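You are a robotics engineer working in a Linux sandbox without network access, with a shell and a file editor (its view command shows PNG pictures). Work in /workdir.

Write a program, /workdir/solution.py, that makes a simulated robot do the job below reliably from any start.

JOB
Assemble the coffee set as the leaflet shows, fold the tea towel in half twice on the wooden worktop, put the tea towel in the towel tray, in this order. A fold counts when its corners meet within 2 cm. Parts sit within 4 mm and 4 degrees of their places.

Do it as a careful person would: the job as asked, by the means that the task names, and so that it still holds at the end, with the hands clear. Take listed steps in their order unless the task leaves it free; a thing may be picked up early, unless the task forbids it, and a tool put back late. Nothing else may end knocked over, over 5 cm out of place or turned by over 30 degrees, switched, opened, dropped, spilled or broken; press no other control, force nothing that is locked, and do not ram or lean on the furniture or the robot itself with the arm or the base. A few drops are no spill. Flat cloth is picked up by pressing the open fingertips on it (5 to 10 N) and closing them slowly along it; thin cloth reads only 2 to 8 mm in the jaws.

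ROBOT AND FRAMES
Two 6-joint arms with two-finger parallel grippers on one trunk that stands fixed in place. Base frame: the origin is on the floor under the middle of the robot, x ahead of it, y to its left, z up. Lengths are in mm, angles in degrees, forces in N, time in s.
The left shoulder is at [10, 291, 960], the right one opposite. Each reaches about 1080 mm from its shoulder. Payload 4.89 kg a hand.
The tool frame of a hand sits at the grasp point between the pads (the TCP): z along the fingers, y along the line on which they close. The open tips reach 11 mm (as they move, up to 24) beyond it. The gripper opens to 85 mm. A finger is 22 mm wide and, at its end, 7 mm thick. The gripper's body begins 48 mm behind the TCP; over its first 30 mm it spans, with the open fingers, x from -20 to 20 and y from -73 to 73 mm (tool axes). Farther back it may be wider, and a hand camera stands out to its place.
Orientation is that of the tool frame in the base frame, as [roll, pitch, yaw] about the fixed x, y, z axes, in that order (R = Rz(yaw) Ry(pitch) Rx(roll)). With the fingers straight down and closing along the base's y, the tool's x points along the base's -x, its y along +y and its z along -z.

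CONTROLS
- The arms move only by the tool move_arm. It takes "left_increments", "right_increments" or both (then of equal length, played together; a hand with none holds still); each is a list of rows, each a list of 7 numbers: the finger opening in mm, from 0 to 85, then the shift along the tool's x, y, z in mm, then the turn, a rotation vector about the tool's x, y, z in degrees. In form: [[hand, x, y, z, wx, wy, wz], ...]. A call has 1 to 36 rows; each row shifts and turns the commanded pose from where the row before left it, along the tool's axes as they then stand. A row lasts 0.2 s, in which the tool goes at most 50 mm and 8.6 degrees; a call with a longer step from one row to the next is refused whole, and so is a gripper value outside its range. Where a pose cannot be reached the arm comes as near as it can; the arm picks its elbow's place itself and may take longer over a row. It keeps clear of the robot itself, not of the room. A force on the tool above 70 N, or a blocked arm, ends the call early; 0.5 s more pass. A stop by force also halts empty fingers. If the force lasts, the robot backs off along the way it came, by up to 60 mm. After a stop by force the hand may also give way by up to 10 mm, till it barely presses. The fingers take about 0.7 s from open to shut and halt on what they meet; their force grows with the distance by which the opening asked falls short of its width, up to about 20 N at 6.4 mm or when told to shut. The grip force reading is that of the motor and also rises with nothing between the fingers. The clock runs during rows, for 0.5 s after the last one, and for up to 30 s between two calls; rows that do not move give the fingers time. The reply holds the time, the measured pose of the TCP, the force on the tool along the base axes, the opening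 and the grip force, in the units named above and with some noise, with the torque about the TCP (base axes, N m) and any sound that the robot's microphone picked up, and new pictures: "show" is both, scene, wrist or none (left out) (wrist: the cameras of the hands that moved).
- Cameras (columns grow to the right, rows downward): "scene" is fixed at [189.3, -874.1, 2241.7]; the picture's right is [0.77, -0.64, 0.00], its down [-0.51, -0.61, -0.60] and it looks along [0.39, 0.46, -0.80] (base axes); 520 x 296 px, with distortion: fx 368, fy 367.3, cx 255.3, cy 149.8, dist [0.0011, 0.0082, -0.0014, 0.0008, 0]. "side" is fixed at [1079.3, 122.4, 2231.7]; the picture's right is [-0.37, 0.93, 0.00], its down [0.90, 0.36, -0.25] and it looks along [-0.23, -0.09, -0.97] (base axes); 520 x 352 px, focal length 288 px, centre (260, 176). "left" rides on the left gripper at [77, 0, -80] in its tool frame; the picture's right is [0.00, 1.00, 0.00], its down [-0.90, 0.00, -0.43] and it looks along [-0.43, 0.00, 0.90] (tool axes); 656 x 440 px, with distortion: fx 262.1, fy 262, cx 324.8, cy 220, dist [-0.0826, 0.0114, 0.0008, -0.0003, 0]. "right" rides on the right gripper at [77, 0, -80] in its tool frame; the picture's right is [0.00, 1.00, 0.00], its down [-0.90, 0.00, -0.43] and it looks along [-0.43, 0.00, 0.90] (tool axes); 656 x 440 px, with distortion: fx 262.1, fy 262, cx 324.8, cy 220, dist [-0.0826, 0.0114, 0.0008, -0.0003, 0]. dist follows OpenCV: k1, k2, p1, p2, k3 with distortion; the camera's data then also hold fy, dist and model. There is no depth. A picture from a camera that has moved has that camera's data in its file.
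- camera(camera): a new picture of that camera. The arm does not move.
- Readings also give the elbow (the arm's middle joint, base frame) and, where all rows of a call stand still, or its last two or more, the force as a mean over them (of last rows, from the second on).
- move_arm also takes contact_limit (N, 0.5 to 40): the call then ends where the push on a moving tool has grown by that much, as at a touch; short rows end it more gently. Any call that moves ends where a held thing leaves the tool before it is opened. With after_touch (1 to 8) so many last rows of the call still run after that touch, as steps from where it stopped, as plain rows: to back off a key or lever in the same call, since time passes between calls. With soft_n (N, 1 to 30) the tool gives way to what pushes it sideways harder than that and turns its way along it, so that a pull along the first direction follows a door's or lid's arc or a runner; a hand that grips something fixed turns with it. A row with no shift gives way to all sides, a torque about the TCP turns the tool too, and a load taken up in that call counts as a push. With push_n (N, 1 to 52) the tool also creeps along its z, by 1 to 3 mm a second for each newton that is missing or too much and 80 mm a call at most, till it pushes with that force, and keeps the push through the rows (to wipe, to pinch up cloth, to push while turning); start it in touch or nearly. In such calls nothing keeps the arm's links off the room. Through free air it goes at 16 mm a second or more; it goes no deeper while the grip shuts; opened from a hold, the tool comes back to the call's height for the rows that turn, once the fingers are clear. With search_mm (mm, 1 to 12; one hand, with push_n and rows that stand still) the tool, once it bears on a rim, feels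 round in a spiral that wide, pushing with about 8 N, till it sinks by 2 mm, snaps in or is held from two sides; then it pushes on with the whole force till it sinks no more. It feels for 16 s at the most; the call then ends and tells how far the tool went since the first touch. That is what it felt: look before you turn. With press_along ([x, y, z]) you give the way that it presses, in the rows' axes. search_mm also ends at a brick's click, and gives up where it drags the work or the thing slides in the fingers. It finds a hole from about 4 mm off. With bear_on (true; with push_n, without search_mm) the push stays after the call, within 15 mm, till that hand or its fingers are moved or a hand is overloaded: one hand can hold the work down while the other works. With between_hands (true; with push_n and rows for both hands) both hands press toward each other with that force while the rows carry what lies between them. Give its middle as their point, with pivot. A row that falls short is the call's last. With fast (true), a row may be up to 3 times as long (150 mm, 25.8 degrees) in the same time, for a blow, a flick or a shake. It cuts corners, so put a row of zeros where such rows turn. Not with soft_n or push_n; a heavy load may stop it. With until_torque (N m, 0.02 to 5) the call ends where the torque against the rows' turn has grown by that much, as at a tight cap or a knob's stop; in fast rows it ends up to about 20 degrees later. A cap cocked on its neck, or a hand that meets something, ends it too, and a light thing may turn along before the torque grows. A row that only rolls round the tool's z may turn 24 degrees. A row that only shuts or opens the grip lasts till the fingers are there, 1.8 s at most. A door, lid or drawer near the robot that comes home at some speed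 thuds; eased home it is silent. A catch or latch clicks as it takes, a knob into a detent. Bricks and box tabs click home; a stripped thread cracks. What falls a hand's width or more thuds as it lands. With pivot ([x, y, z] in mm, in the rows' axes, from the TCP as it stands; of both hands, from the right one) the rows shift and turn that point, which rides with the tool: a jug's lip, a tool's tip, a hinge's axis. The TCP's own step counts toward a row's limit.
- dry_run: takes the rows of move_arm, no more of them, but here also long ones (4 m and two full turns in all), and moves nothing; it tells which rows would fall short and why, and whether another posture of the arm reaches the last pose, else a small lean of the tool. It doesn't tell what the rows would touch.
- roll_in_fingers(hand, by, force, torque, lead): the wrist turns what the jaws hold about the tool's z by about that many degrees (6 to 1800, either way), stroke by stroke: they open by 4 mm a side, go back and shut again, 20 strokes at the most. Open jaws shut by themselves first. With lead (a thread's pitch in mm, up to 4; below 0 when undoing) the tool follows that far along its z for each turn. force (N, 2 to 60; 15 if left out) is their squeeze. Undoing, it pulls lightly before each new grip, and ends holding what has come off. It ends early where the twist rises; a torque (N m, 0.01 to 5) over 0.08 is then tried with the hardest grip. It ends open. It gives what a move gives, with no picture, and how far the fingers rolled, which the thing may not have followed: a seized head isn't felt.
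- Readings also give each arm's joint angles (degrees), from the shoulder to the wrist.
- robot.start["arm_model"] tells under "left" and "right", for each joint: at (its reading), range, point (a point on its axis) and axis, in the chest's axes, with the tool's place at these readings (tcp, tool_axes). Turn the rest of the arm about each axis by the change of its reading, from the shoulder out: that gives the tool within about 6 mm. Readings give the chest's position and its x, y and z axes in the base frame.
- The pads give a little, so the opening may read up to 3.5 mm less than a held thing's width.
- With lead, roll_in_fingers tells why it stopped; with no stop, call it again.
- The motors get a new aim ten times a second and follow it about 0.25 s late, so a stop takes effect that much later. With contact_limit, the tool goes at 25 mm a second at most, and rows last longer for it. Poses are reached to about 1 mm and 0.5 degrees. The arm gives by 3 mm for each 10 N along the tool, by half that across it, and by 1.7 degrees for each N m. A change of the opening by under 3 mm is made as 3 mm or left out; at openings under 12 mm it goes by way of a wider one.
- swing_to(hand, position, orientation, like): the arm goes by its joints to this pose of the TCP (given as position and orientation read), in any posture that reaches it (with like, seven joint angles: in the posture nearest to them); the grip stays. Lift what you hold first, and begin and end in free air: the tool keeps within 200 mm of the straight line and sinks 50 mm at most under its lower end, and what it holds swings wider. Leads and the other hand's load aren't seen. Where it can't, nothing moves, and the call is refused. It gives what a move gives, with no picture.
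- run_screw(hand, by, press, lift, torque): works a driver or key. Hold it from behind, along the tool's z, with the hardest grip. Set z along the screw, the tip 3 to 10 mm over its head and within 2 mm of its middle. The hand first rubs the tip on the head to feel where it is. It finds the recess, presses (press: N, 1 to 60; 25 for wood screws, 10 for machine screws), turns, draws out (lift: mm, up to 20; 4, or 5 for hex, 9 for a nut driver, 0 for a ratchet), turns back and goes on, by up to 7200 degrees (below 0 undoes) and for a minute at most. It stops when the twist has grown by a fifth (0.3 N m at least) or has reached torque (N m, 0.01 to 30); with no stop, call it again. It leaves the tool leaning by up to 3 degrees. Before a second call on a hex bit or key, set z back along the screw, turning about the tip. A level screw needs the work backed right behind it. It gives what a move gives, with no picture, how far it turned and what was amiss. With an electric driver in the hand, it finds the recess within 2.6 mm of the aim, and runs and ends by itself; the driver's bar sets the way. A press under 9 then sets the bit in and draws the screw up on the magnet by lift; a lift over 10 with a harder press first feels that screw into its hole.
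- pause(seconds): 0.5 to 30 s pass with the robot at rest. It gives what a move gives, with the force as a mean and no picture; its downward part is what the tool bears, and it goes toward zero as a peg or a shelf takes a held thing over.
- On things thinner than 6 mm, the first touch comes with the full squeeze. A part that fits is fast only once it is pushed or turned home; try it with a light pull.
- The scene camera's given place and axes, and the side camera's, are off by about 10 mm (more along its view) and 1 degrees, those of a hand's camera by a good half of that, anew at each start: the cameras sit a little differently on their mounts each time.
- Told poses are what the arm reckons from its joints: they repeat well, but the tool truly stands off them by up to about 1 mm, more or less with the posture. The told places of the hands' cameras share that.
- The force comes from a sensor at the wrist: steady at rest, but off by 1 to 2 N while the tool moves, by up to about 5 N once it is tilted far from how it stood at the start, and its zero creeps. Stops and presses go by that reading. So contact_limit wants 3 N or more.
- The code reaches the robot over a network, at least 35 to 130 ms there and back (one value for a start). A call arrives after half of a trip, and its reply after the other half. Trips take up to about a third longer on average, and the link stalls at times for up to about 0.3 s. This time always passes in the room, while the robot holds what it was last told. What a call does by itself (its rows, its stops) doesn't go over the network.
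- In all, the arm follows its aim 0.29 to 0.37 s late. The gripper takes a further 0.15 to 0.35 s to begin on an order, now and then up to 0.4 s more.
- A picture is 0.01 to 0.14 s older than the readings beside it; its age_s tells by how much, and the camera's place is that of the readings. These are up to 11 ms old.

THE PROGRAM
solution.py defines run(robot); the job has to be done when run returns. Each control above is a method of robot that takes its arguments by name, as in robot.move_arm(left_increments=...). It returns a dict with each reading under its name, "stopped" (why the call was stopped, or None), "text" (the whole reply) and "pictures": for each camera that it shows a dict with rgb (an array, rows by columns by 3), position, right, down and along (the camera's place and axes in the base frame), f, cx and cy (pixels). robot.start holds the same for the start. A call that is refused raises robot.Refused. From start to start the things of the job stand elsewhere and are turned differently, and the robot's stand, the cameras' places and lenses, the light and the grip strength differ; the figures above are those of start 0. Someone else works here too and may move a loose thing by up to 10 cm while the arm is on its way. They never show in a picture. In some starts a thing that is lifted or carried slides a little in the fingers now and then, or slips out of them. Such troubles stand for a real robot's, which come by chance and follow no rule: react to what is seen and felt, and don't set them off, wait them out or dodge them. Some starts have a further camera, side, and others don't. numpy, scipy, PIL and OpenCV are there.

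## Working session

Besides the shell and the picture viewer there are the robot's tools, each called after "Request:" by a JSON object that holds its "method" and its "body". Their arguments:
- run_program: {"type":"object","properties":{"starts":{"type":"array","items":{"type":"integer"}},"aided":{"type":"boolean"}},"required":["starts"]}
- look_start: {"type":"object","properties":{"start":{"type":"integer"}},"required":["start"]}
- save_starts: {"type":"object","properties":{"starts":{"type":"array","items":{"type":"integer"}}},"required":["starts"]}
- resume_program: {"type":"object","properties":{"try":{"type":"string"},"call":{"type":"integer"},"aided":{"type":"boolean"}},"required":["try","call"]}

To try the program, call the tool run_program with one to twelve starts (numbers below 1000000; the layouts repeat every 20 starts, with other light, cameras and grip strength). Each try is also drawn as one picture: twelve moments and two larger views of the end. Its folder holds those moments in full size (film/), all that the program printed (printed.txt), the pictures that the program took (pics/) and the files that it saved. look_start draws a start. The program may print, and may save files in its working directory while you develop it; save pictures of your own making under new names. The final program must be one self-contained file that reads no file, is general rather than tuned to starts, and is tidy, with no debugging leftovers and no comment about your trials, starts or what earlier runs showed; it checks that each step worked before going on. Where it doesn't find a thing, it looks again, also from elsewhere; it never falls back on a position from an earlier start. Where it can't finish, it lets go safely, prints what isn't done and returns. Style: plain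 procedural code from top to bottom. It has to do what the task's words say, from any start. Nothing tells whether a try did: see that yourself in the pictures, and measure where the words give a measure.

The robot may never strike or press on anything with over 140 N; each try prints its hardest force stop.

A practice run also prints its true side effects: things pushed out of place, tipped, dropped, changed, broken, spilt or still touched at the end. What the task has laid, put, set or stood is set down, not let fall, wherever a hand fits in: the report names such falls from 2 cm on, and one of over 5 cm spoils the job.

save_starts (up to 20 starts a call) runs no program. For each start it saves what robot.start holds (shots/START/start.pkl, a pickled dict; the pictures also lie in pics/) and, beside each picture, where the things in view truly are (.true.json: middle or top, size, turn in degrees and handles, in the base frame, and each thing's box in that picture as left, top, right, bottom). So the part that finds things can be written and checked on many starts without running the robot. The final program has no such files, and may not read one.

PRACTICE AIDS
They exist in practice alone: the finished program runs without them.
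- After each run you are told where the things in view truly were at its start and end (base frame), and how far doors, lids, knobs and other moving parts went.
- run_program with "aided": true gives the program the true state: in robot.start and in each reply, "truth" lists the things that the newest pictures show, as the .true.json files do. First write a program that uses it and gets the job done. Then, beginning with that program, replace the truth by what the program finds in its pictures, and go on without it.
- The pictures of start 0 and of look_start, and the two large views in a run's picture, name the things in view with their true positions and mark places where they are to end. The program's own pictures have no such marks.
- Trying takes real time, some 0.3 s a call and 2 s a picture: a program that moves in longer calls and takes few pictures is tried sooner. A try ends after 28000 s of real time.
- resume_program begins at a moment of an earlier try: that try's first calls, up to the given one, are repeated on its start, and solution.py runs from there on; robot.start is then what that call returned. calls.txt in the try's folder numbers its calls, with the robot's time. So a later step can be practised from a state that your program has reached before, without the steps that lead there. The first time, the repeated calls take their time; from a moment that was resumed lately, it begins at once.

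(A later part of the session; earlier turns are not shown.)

View /workdir/tmp/m_scene0.png

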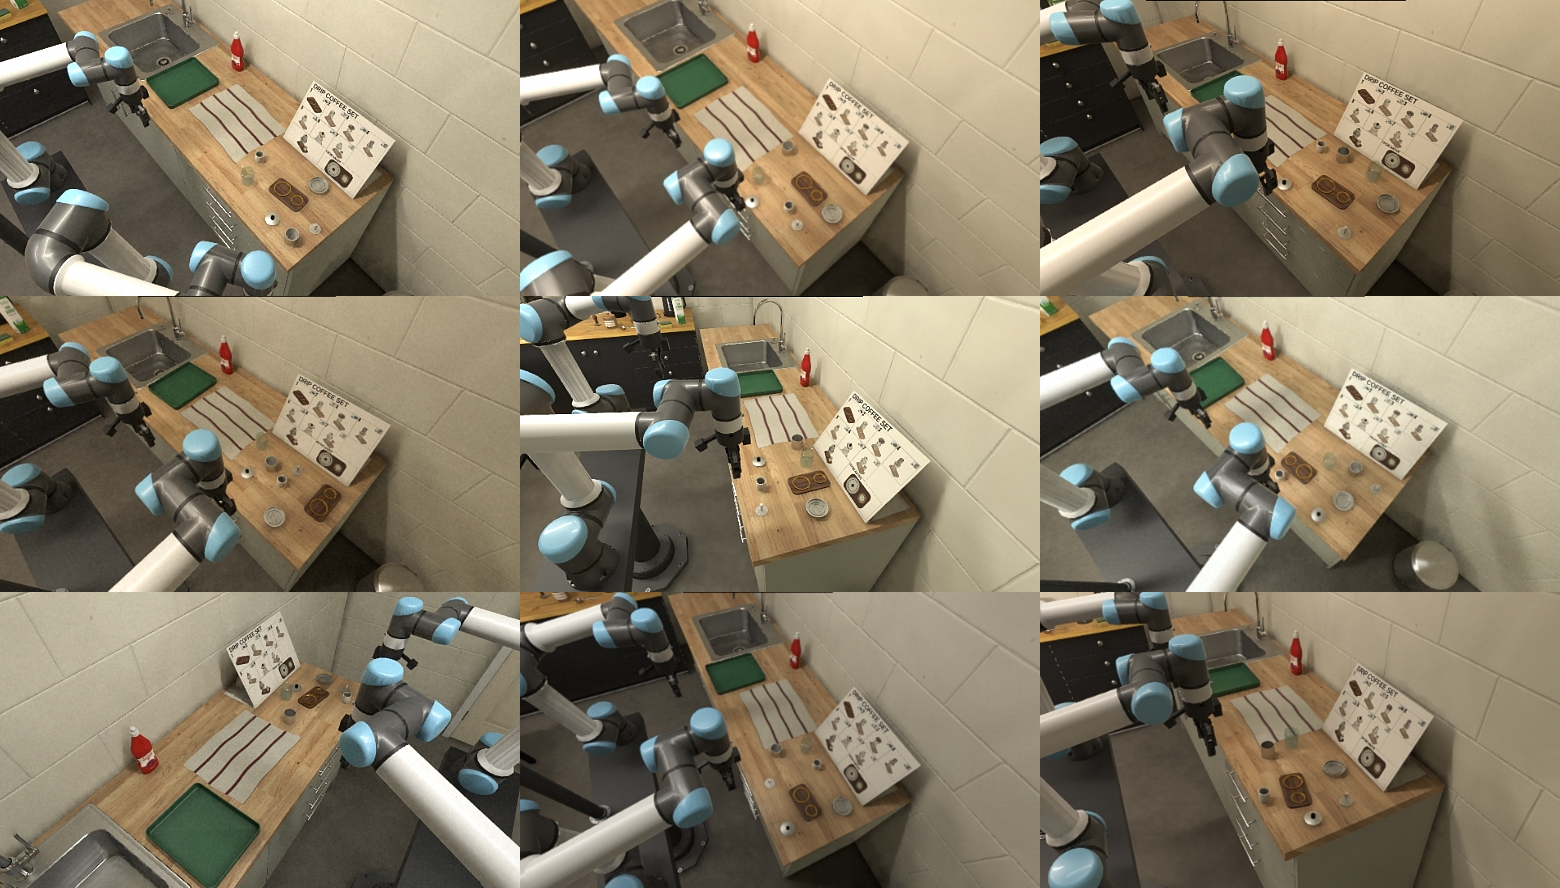

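View /workdir/tmp/m_scene1.png

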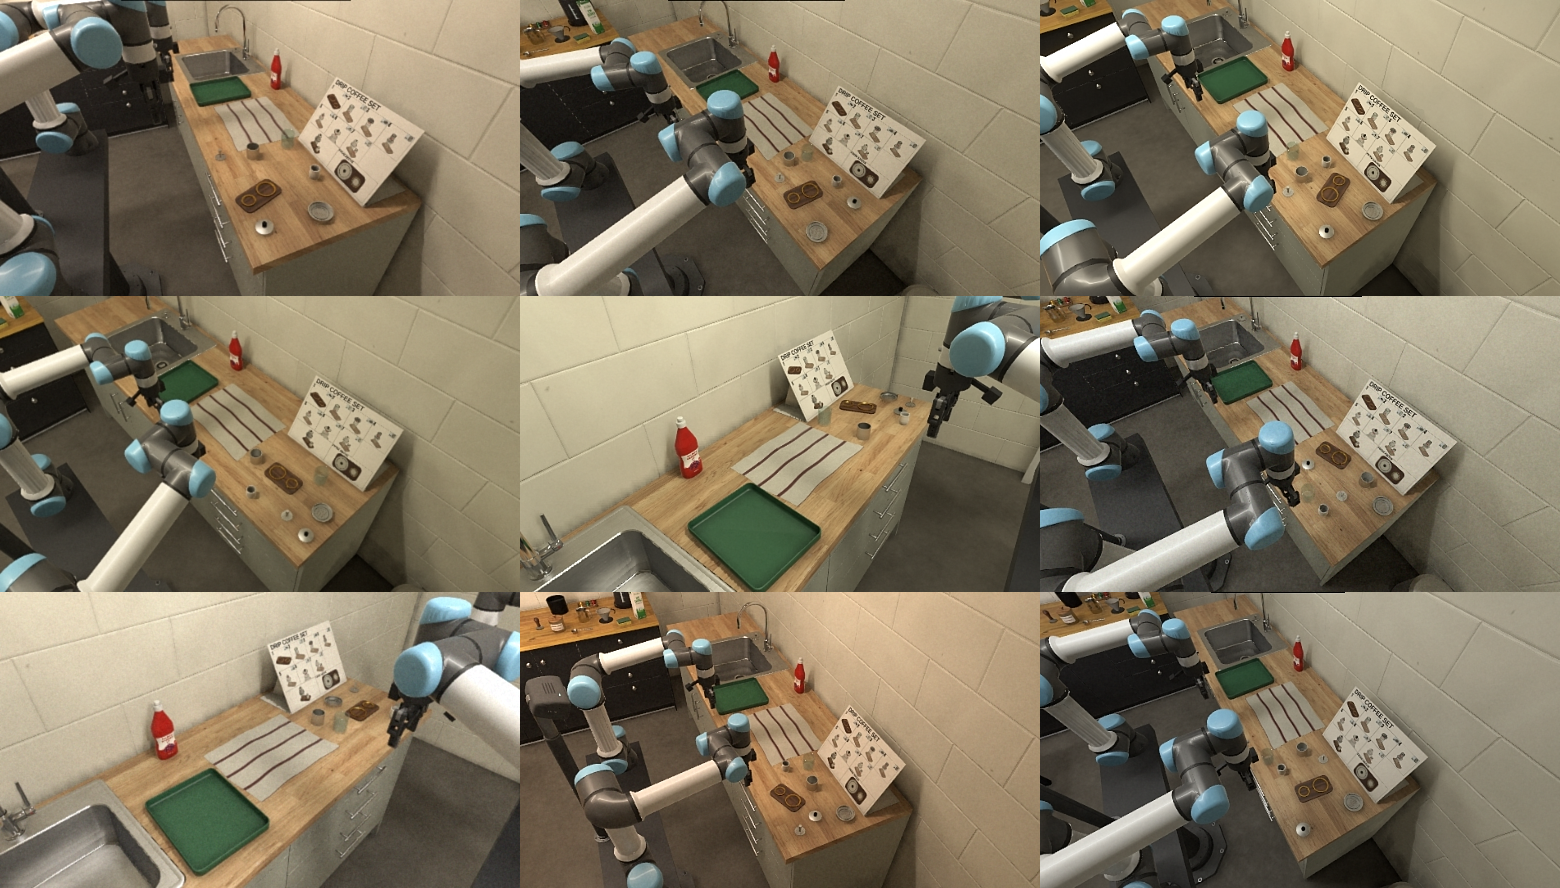

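View /workdir/tmp/m_right0.png

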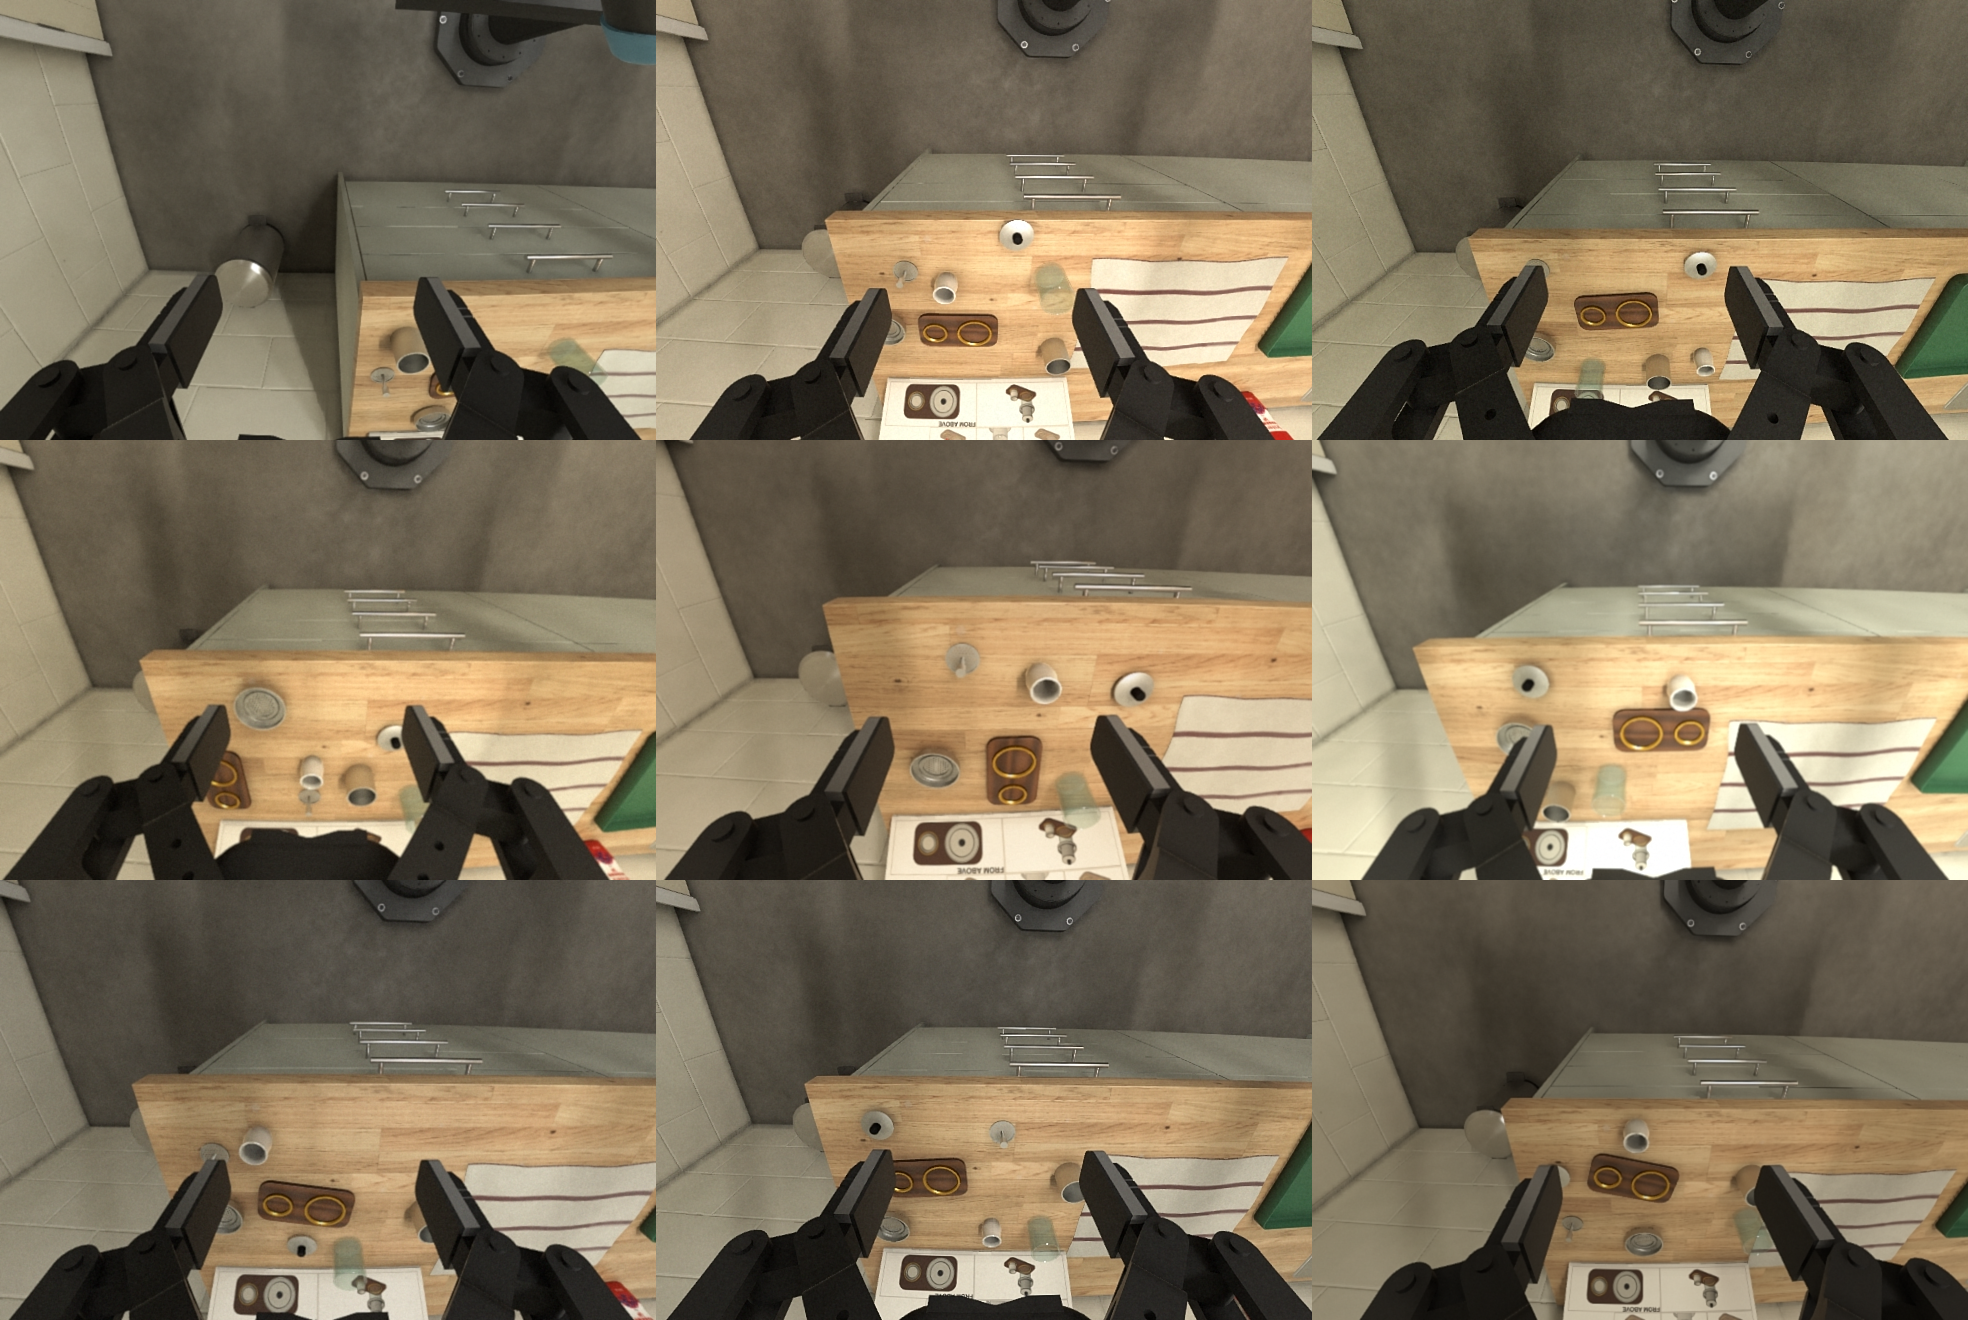

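```bash
cd /workdir; python3 -c "
import pickle,json,glob
import numpy as np
from scipy.spatial.transform import Rotation as Ro
np.set_printoptions(precision=3,suppress=True)
for i in range(20):
    s=pickle.load(open(f'shots/{i}/start.pkl','rb'))
    for h in ['left','right']:
        R=Ro.from_euler('xyz',s[h+'_orientation'],degrees=True).as_matrix()
        c=s['pictures'][h]
        print(i,h,R.T@(c['position']-np.array(s[h+'_position'])),R.T@c['along'],R.T@c['right'],c['f'],c['cx'],c['cy'],c.get('dist'))
"
```

```text
0 left [ 76.5   0.1 -79.2] [-0.429  0.001  0.903] [ 0.001  1.    -0.001] 262.1 324.8 220.0 [-0.083  0.011  0.001 -0.     0.   ]
0 right [ 77.6  -0.2 -80.5] [-0.43   0.001  0.903] [ 0.     1.    -0.001] 262.1 324.8 220.0 [-0.083  0.011  0.001 -0.     0.   ]
1 left [ 76.4  -0.2 -79.1] [-0.43  -0.001  0.903] [0.001 1.    0.002] 262.1 324.8 220.0 [-0.083  0.011  0.001 -0.     0.   ]
1 right [ 77.301   0.765 -80.4  ] [-0.43  -0.     0.903] [0.002 1.    0.001] 262.1 324.8 220.0 [-0.083  0.011  0.001 -0.     0.   ]
2 left [ 77.139  -0.066 -79.365] [-0.431  0.001  0.902] [0.001 1.    0.   ] 262.1 324.8 220.0 [-0.083  0.011  0.001 -0.     0.   ]
2 right [ 76.16   -0.6   -80.233] [-0.43   0.     0.903] [0.001 1.    0.   ] 262.1 324.8 220.0 [-0.083  0.011  0.001 -0.     0.   ]
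3 left [ 76.762  -0.138 -79.134] [-0.431  0.001  0.903] [ 0.001  1.    -0.   ] 262.1 324.8 220.0 [-0.083  0.011  0.001 -0.     0.   ]
3 right [ 77.7     0.081 -80.5  ] [-0.431 -0.001  0.902] [0.    1.    0.001] 262.1 324.8 220.0 [-0.083  0.011  0.001 -0.     0.   ]
4 left [ 76.6    -0.166 -79.1  ] [-0.43  -0.001  0.903] [-0.     1.     0.001] 262.1 324.8 220.0 [-0.083  0.011  0.001 -0.     0.   ]
4 right [ 77.2     0.66  -80.301] [-0.431 -0.     0.903] [0.001 1.    0.001] 262.1 324.8 220.0 [-0.083  0.011  0.001 -0.     0.   ]
5 left [ 77.2   0.4 -79.3] [-0.43  -0.002  0.903] [0.001 1.    0.003] 262.1 324.8 220.0 [-0.083  0.011  0.001 -0.     0.   ]
5 right [ 76.7  -0.9 -80.4] [-0.43  -0.002  0.903] [0.002 1.    0.003] 262.1 324.8 220.0 [-0.083  0.011  0.001 -0.     0.   ]
6 left [ 77.1   0.5 -78.8] [-0.431  0.001  0.903] [ 0.002  1.    -0.   ] 262.1 324.8 220.0 [-0.083  0.011  0.001 -0.     0.   ]
6 right [ 77.3  -1.  -80.7] [-0.431 -0.     0.902] [0.001 1.    0.   ] 262.1 324.8 220.0 [-0.083  0.011  0.001 -0.     0.   ]
7 left [ 76.438   0.1   -79.067] [-0.43  -0.002  0.903] [0.001 1.    0.003] 262.1 324.8 220.0 [-0.083  0.011  0.001 -0.     0.   ]
7 right [ 77.641   0.605 -80.464] [-0.43  -0.002  0.903] [0.    1.    0.003] 262.1 324.8 220.0 [-0.083  0.011  0.001 -0.     0.   ]
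8 left [ 77.1    -0.438 -79.099] [-0.429 -0.     0.903] [-0.002  1.    -0.   ] 262.1 324.8 220.0 [-0.083  0.011  0.001 -0.     0.   ]
8 right [ 76.5   0.7 -80.6] [-0.429 -0.     0.903] [-0.001  1.     0.   ] 262.1 324.8 220.0 [-0.083  0.011  0.001 -0.     0.   ]
9 left [ 77.3  -0.5 -78.8] [-0.43  -0.001  0.902] [0.    1.    0.001] 262.1 324.8 220.0 [-0.083  0.011  0.001 -0.     0.   ]
9 right [ 75.941   0.5   -80.468] [-0.431 -0.001  0.902] [-0.001  1.     0.001] 262.1 324.8 220.0 [-0.083  0.011  0.001 -0.     0.   ]
10 left [ 76.3  -0.2 -79.4] [-0.429 -0.     0.903] [0. 1. 0.] 262.1 324.8 220.0 [-0.083  0.011  0.001 -0.     0.   ]
10 right [ 77.3   0.9 -80.4] [-0.429 -0.     0.903] [0.    1.    0.001] 262.1 324.8 220.0 [-0.083  0.011  0.001 -0.     0.   ]
11 left [ 77.4  -0.2 -78.9] [-0.431  0.001  0.902] [ 0.001  1.    -0.001] 262.1 324.8 220.0 [-0.083  0.011  0.001 -0.     0.   ]
11 right [ 75.7  -0.1 -80.8] [-0.431  0.002  0.902] [ 0.001  1.    -0.002] 262.1 324.8 220.0 [-0.083  0.011  0.001 -0.     0.   ]
12 left [ 76.9   0.4 -79.2] [-0.431 -0.001  0.902] [-0.001  1.     0.   ] 262.1 324.8 220.0 [-0.083  0.011  0.001 -0.     0.   ]
12 right [ 77.559  -0.6   -80.835] [-0.43  -0.001  0.903] [-0.001  1.     0.   ] 262.1 324.8 220.0 [-0.083  0.011  0.001 -0.     0.   ]
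13 left [ 76.8  -0.1 -79.1] [-0.43  -0.002  0.903] [-0.001  1.     0.002] 262.1 324.8 220.0 [-0.083  0.011  0.001 -0.     0.   ]
13 right [ 76.5   0.6 -80.5] [-0.429 -0.001  0.903] [-0.001  1.     0.001] 262.1 324.8 220.0 [-0.083  0.011  0.001 -0.     0.   ]
14 left [ 77.161   0.3   -79.435] [-0.429 -0.     0.903] [0.001 1.    0.001] 262.1 324.8 220.0 [-0.083  0.011  0.001 -0.     0.   ]
14 right [ 77.5  -0.5 -80.6] [-0.429  0.     0.903] [0.001 1.    0.   ] 262.1 324.8 220.0 [-0.083  0.011  0.001 -0.     0.   ]
15 left [ 76.638   0.    -78.766] [-0.429  0.     0.903] [-0.001  1.    -0.001] 262.1 324.8 220.0 [-0.083  0.011  0.001 -0.     0.   ]
15 right [ 77.6   0.7 -80.7] [-0.428 -0.     0.904] [-0.001  1.    -0.   ] 262.1 324.8 220.0 [-0.083  0.011  0.001 -0.     0.   ]
16 left [ 76.501   0.266 -79.4  ] [-0.432 -0.001  0.902] [0.001 1.    0.001] 262.1 324.8 220.0 [-0.083  0.011  0.001 -0.     0.   ]
16 right [ 77.7   0.1 -80.2] [-0.432  0.     0.902] [-0.     1.    -0.001] 262.1 324.8 220.0 [-0.083  0.011  0.001 -0.     0.   ]
17 left [ 76.8   0.2 -79.2] [-0.431  0.001  0.902] [ 0.     1.    -0.001] 262.1 324.8 220.0 [-0.083  0.011  0.001 -0.     0.   ]
17 right [ 77.4  -0.7 -80.7] [-0.43   0.001  0.903] [ 0.     1.    -0.001] 262.1 324.8 220.0 [-0.083  0.011  0.001 -0.     0.   ]
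18 left [ 76.1   0.6 -76.5] [-0.43   0.002  0.903] [ 0.     1.    -0.002] 262.1 324.8 220.0 [-0.083  0.011  0.001 -0.     0.   ]
18 right [ 76.659  -1.2   -80.734] [-0.429  0.002  0.903] [ 0.001  1.    -0.002] 262.1 324.8 220.0 [-0.083  0.011  0.001 -0.     0.   ]
19 left [ 76.6   0.2 -79.3] [-0.428  0.     0.904] [0.001 1.    0.   ] 262.1 324.8 220.0 [-0.083  0.011  0.001 -0.     0.   ]
19 right [ 77.8     0.176 -80.6  ] [-0.428 -0.001  0.904] [-0.     1.     0.001] 262.1 324.8 220.0 [-0.083  0.011  0.001 -0.     0.   ]
```

```bash
cd /workdir; cat > lib0.py <<'EOF'
import numpy as np, cv2, pickle, time
from scipy.spatial.transform import Rotation as Ro, Slerp
S = {}
DOWN = np.diag([-1.0, 1.0, -1.0])
def Rz(a): return Ro.from_euler('z', a, degrees=True).as_matrix()
def Ry(a): return Ro.from_euler('y', a, degrees=True).as_matrix()
def Rx(a): return Ro.from_euler('x', a, degrees=True).as_matrix()
def ori(yaw=0, tilt=0):
    # tilt>0: fingers point toward heading
    return Rz(yaw) @ Ry(-tilt) @ DOWN
def pose(hand):
    r = S['r']
    return np.array(r[hand+'_position'], float), Ro.from_euler('xyz', r[hand+'_orientation'], degrees=True).as_matrix()
def keep(r):
    S['r'] = {**S.get('r', {}), **r}
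    return r
def rows_to(p, R, q, Q, grip, step=45, turn=8, n=None):
    rv = Ro.from_matrix(R.T @ Q).as_rotvec(degrees=True)
    n = n or max(1, int(np.ceil(max(np.linalg.norm(q-p)/step, np.linalg.norm(rv)/turn))))
    rows = []; C = R
    dR = Ro.from_rotvec(rv/n, degrees=True).as_matrix()
    for i in range(n):
        rows.append([float(grip), *map(float, C.T @ (q-p)/n), *map(float, rv/n)])
        C = C @ dR
    return rows
def go(hand, q, Q=None, grip=None, step=45, turn=8, hold=0, **kw):
    p, R = pose(hand)
    Q = R if Q is None else Q
    if grip is None: grip = S.setdefault('g'+hand, 85)
    S['g'+hand] = grip
    rows = rows_to(p, R, np.array(q, float), Q, grip, step, turn) + [[grip,0,0,0,0,0,0]]*hold
    for i in range(0, len(rows), 36):
        r = keep(S['robot'].move_arm(**{hand+'_increments': rows[i:i+36]}, **kw))
        if r['stopped']:
            print('stopped', r['stopped']); break
    return r
def init(robot):
    S.clear(); S['robot'] = robot; keep(robot.start)
def cam_to(hand, campos, yaw, tilt, **kw):
    Q = ori(yaw, tilt)
    return go(hand, np.array(campos) - Q @ np.array([77,0,-80.]), Q, **kw)
def truth():
    return {t['name']: t for t in S['r']['truth']}
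EOF
cat > body.py <<'EOF'
def run(robot):
    init(robot)
    print(robot.start.keys())
    print(robot.start['truth'])
    T = truth()
    go('right', [450,-400,1250], ori(0,0))
    r = cam_to('right', [780,-340,1230], 0, 45, show='both')
    print(r['text'])
    print(r.keys())
    for y in (-230, -340, -450):
        r = cam_to('right', [860,y,1230], 0, 50, show='wrist')
        print(r['right_position'], r['right_orientation'], r['right_joint angles'])
    for y in (-450, -340, -230):
        r = cam_to('right', [820,y,1140], 0, 50, show='wrist')
        print(r['right_position'], r['right_orientation'], r['right_joint angles'])
    r = cam_to('right', [700,-340,1300], 0, 0, show='wrist')
    r = cam_to('right', [750,-340,1250], 0, -15, show='wrist')
    for n in ['serving board','tasting glass','filter saucer','filter chamber','filter press','filter lid','milk pot']:
        c = np.array(T[n]['centre'])
        r = cam_to('right', [c[0]-40,c[1],1115], 0, 0, show='wrist')
        print(n, r['right_position'], r['right_orientation'], r['right_joint angles'])
EOF
cat lib0.py body.py > solution.py
```

```text
(no output)
```

Request:
{"method": "run_program", "body": {"starts": [0], "aided": true}}

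```text
start 0: the program ran to its end; ended at 35 s after 17 calls; force stops 0; side effects: none; picture: runs/002_start0/film.png
truly, at the start (base frame, mm): serving board middle [790.0, -372.0, 916.0], turned -84.0 degrees; tasting glass middle [705.0, -215.0, 945.0], turned 51.0 degrees; filter saucer middle [912.0, -424.0, 919.0], turned -157.0 degrees; filter chamber middle [664.0, -522.0, 936.0], turned 176.0 degrees; filter press middle [765.0, -549.0, 930.0], turned -149.0 degrees; filter lid middle [666.0, -414.0, 923.0], turned 2.0 degrees; milk pot middle [814.0, -162.0, 932.0], turned -63.0 degrees; tea towel middle [883.0, 91.0, 911.0], its own corners [[720.0, -110.0, 911.0], [1021.0, -120.0, 911.0], [1039.0, 283.0, 911.0], [738.0, 292.0, 911.0]], 100% lying open; wooden worktop top [890.0, -9.0, 910.0], turned -90.0 degrees; towel tray top [823.0, 460.0, 914.0], turned -91.0 degrees
truly, at the end (base frame, mm): serving board middle [790.0, -372.0, 916.0], turned -84.0 degrees; tasting glass middle [705.0, -215.0, 945.0], turned 51.0 degrees; filter saucer middle [912.0, -424.0, 919.0], turned -157.0 degrees; filter chamber middle [664.0, -522.0, 936.0], turned 176.0 degrees; filter press middle [765.0, -549.0, 930.0], turned -149.0 degrees; filter lid middle [666.0, -414.0, 923.0], turned 2.0 degrees; milk pot middle [814.0, -162.0, 932.0], turned -63.0 degrees; tea towel middle [883.0, 91.0, 911.0], its own corners [[720.0, -110.0, 911.0], [1021.0, -120.0, 911.0], [1039.0, 283.0, 911.0], [738.0, 292.0, 911.0]], 100% lying open; wooden worktop top [890.0, -9.0, 910.0], turned -90.0 degrees; towel tray top [823.0, 460.0, 914.0], turned -91.0 degrees; top sink unit drawer middle [822.0, -154.0, 777.0], slid to 0.0 (shut 0.0, open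 475.0); coffee set leaflet middle [1074.0, -345.0, 1043.0], turned -90.0 degrees; second sink unit drawer middle [822.0, -154.0, 633.0], slid to 0.0 (shut 0.0, open 475.0)
truly, parts that move: top sink unit drawer slides from 0 (shut) to 475 (open) mm: 0 at the start, 0 to 0 on the way, 0 at the end; second sink unit drawer slides from 0 (shut) to 475 (open) mm: 0 at the start, 0 to 0 on the way, 0 at the end
90.0}, {'name': 'towel tray', 'top': [823.0, 460.0, 914.0], 'size': [242.0, 292.0], 'yaw': -91.0}]
t: 5.8
left_position: [459.0, 121.5, 1197.4]
left_orientation: [180.0, 0.0, -179.9]
left_force: [0.0, -0.1, 0.6]
left_torque: [0.03, 0.0, 0.0]
left_grip_width: 85.3
left_grasp_force: 0.1
left_joint angles: [21.2, -1.1, 0.0, 83.1, 82.0, 90.0, 21.3]
left_elbow: [49.9, 416.0, 1385.0]
right_position: [891.1, -339.7, 1228.1]
right_orientation: [179.4, 44.8, 179.6]
right_force: [-1.8, 1.5, -0.8]
right_torque: [-0.15, -0.25, -0.13]
right_grip_width: 85.3
right_grasp_force: 0.3
right_joint angles: [-4.8, 26.3, 0.0, 65.3, 136.3, 86.4, -3.1]
right_elbow: [248.1, -428.9, 1340.9]
right joints allow a turn about the tool's z of: [170.0, -170.0]
chest position: [0.2, -0.2, 960.2]
chest axes: [[1.0, 0.0, 0.0], [0.0, 1.0, 0.0], [0.0, 0.0, 1.0]]
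dict_keys(['stopped', 'text', 't', 'left_position', 'left_orientation', 'left_force', 'left_torque', 'left_grip_width', 'left_grasp_force', 'left_joint angles', 'left_elbow', 'right_position', 'right_orientation', 'right_force', 'right_torque', 'right_grip_width', 'right_grasp_force', 'right_joint angles', 'right_elbow', "right joints allow a turn about the tool's z of", 'chest position', 'chest axes', 'truth', 'pictures'])
[969.9, -230.3, 1237.3] [-179.6, 50.1, -179.8] [4.4, 41.6, 0.0, 42.9, 134.5, 93.6, 2.7]
[971.6, -338.9, 1237.4] [-180.0, 49.9, 179.9] [-4.2, 38.2, 0.0, 48.5, 136.5, 86.8, -2.7]
[971.4, -450.5, 1237.9] [179.9, 49.9, 179.9] [-13.0, 37.3, 0.0, 49.8, 136.2, 80.0, -8.4]
[931.4, -450.5, 1147.8] [180.0, 50.1, 180.0] [-13.8, 32.3, 0.0, 71.3, 152.8, 79.4, -8.9]
[930.5, -340.4, 1147.1] [180.0, 50.1, 179.9] [-4.5, 32.9, 0.0, 70.5, 153.4, 86.6, -2.9]
[930.1, -229.5, 1147.5] [-180.0, 50.0, -179.6] [4.5, 35.9, 0.0, 65.6, 151.4, 93.2, 2.7]
serving board [826.6, -371.1, 1033.6] [179.9, -0.2, -179.9] [-6.4, 38.6, 0.0, 53.7, 92.1, 89.9, -6.5]
tasting glass [741.3, -214.8, 1035.0] [180.0, 0.0, -180.0] [5.9, 29.7, 0.0, 68.0, 97.6, 90.0, 5.9]
filter saucer [925.0, -402.3, 1034.4] [-180.0, 0.3, -179.9] [-7.7, 66.3, 0.0, 2.0, 68.7, 90.0, -7.8]
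filter chamber [700.6, -521.5, 1033.8] [179.9, 0.2, -179.9] [-21.0, 20.7, 0.0, 81.3, 102.2, 89.8, -21.1]
filter press [801.9, -549.8, 1035.5] [179.9, 0.0, -179.9] [-20.2, 36.0, 0.0, 57.9, 93.9, 89.9, -20.3]
filter lid [703.3, -412.6, 1035.7] [180.0, 0.1, 179.6] [-11.4, 20.1, 0.0, 82.0, 102.1, 90.0, -11.0]
milk pot [850.6, -162.9, 1033.0] [180.0, -0.2, 180.0] [8.7, 51.5, 0.0, 31.0, 82.3, 90.0, 8.7]
```

```bash
cd /workdir; ls runs/002_start0 runs/002_start0/pics; cat runs/002_start0/calls.txt | cut -c1-200; head -c 3000 runs/002_start0/printed.txt
```

```text
runs/002_start0:
calls.txt
film
film.png
pics
printed.txt
solution.py

runs/002_start0/pics:
000_left.json
000_left.png
000_right.json
000_right.png
000_scene.json
000_scene.png
000_side.json
000_side.png
002_right.json
002_right.png
002_scene.json
002_scene.png
003_right.json
003_right.png
004_right.json
004_right.png
005_right.json
005_right.png
007_right.json
007_right.png
008_right.json
008_right.png
009_right.json
009_right.png
011_right.json
011_right.png
012_right.json
012_right.png
013_right.json
013_right.png
015_right.json
015_right.png
016_right.json
016_right.png
017_right.json
017_right.png
019_right.json
019_right.png
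020_right.json
020_right.png
021_right.json
021_right.png
1 2.2 s move_arm
2 5.8 s move_arm
3 7.5 s move_arm
4 9.8 s move_arm
5 11.3 s move_arm
6 13.6 s move_arm
7 15.0 s move_arm
8 16.5 s move_arm
9 18.8 s move_arm
10 20.1 s move_arm
11 22.0 s move_arm
12 23.6 s move_arm
13 25.9 s move_arm
14 28.1 s move_arm
15 30.4 s move_arm
16 32.0 s move_arm
17 35.1 s move_arm
dict_keys(['stopped', 'text', 't', 'left_position', 'left_orientation', 'left_force', 'left_torque', 'left_grip_width', 'left_grasp_force', 'left_joint angles', 'left_elbow', 'right_position', 'right_orientation', 'right_force', 'right_torque', 'right_grip_width', 'right_grasp_force', 'right_joint angles', 'right_elbow', 'chest position', 'chest axes', 'truth', 'pictures', 'arm_model'])
[{'name': 'serving board', 'centre': [790.0, -372.0, 916.0], 'size': [160.0, 88.0, 13.0], 'yaw': -84.0, 'tilt': 0, 'foot_top_z': [910.0, 923.0]}, {'name': 'tasting glass', 'centre': [705.0, -215.0, 945.0], 'size': [58.0, 58.0, 70.0], 'yaw': 51.0, 'tilt': 0, 'foot_top_z': [910.0, 980.0]}, {'name': 'filter saucer', 'centre': [912.0, -424.0, 919.0], 'size': [80.0, 80.0, 18.0], 'yaw': -157.0, 'tilt': 0, 'foot_top_z': [910.0, 928.0]}, {'name': 'filter chamber', 'centre': [664.0, -522.0, 936.0], 'size': [52.0, 52.0, 52.0], 'yaw': 176.0, 'tilt': 0, 'foot_top_z': [910.0, 962.0]}, {'name': 'filter press', 'centre': [765.0, -549.0, 930.0], 'size': [44.0, 44.0, 41.0], 'yaw': -149.0, 'tilt': 0, 'foot_top_z': [910.0, 951.0]}, {'name': 'filter lid', 'centre': [666.0, -414.0, 923.0], 'size': [56.0, 56.0, 27.0], 'yaw': 2.0, 'tilt': 0, 'foot_top_z': [910.0, 937.0]}, {'name': 'milk pot', 'centre': [814.0, -162.0, 932.0], 'size': [38.0, 38.0, 44.0], 'yaw': -63.0, 'tilt': 0, 'foot_top_z': [910.0, 954.0]}, {'name': 'tea towel', 'centre': [883.0, 91.0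, 911.0], 'corners': [[738.0, 292.0, 911.0], [720.0, -110.0, 911.0], [1021.0, -120.0, 911.0], [1039.0, 283.0, 911.0]], 'top_z': 913.0, 'own_corners': [[720.0, -110.0, 911.0], [1021.0, -120.0, 911.0], [1039.0, 283.0, 911.0], [738.0, 292.0, 911.0]], 'lies_open': 1.0}, {'name': 'wooden worktop', 'top': [890.0, -9.0, 910.0], 'size': [1172.0, 596.0], 'yaw': -90.0}, {'name': 'towel tray', 'top': [823.0, 460.0, 914.0], 'size': [242.0, 292.0], 'yaw': -91.0}]
t: 5.8
left_position: [459.0, 121.5, 1197.4]
left_orientation: [180.0, 0.0, -179.9]
left_force: [0.0, -0.1, 0.6]
left_torque: [0.03, 0.0, 0.0]
left_grip_width: 85.3
left_grasp_force: 0.1
left_joint angles: [21.2, -1.1, 0.0, 83.1, 82.0, 90.0, 21.3]
left_elbow: [49.9, 416.0, 1385.0]
right_position: [891.1, -339.7, 1228.1]
right_orientation: [179.4, 44.8, 179.6]
right_force: [-1.8, 1.5, -0.8]
right_torque: [-0.15, -0.25, -0.13]
right_grip_width: 85.3
right_grasp_force: 0.3
right_joint angles: [-4.8, 26.3, 0.0, 65.3, 136.3, 86.4, -3.1]
right_elbow: [248.1, -428.9, 1340.9]
right joints allow a turn about the tool's z of: [170.0, -170.0]
chest position: [0.2, -0.2, 960.2]
chest axes: [[1.0, 0.0, 0.0], [0.0, 1.0, 0.0], [0.0, 0.0, 1.0]]
dict_keys(['stopped', 'text', 't', 'left_position', 'left_orientation', 'left_force', 'left_torque', 'left_grip_width', 'left_grasp_force', 'left_joint angles', 'left_elbow', 'right_position', 'right_orientation', 'right_force', 'right_torque', 'right_grip_width', 'right_grasp_force', 'right_joint angles', 'right_elbow', "right joints allow a turn about the tool's z of
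```

```bash
cd /workdir; cat > mont.py <<'EOF'
import sys, cv2, numpy as np
def mont(out, files, cols=3, scale=1.0, rot=False, label=True):
    ims=[]
    for f in files:
        im=cv2.imread(f) if isinstance(f,str) else f
        if rot: im=im[::-1,::-1].copy()
        if scale!=1: im=cv2.resize(im,None,fx=scale,fy=scale,interpolation=cv2.INTER_CUBIC if scale>1 else cv2.INTER_AREA)
        im=np.ascontiguousarray(im)
        if label and isinstance(f,str): cv2.putText(im,f.split('/')[-1][:-4],(4,14),0,0.45,(0,255,255),1)
        ims.append(im)
    h=max(i.shape[0] for i in ims); w=max(i.shape[1] for i in ims)
    rows=(len(ims)+cols-1)//cols
    M=np.zeros((rows*h,cols*w,3),np.uint8)
    for k,im in enumerate(ims):
        if im.ndim==2: im=cv2.cvtColor(im,cv2.COLOR_GRAY2BGR)
        M[k//cols*h:k//cols*h+im.shape[0],k%cols*w:k%cols*w+im.shape[1]]=im
    cv2.imwrite(out,M)
if __name__=='__main__':
    mont(sys.argv[1], sys.argv[5:], int(sys.argv[2]), float(sys.argv[3]), sys.argv[4]=='r')
EOF
P=runs/002_start0/pics; python3 mont.py tmp/a.png 1 2.5 r $P/002_right.png; python3 mont.py tmp/b.png 2 1.5 r $P/00[3578]_right.png;  python3 mont.py tmp/c.png 3 1 r $P/01[1235679]_right.png $P/02?_right.png
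```

```text
(no output)
```

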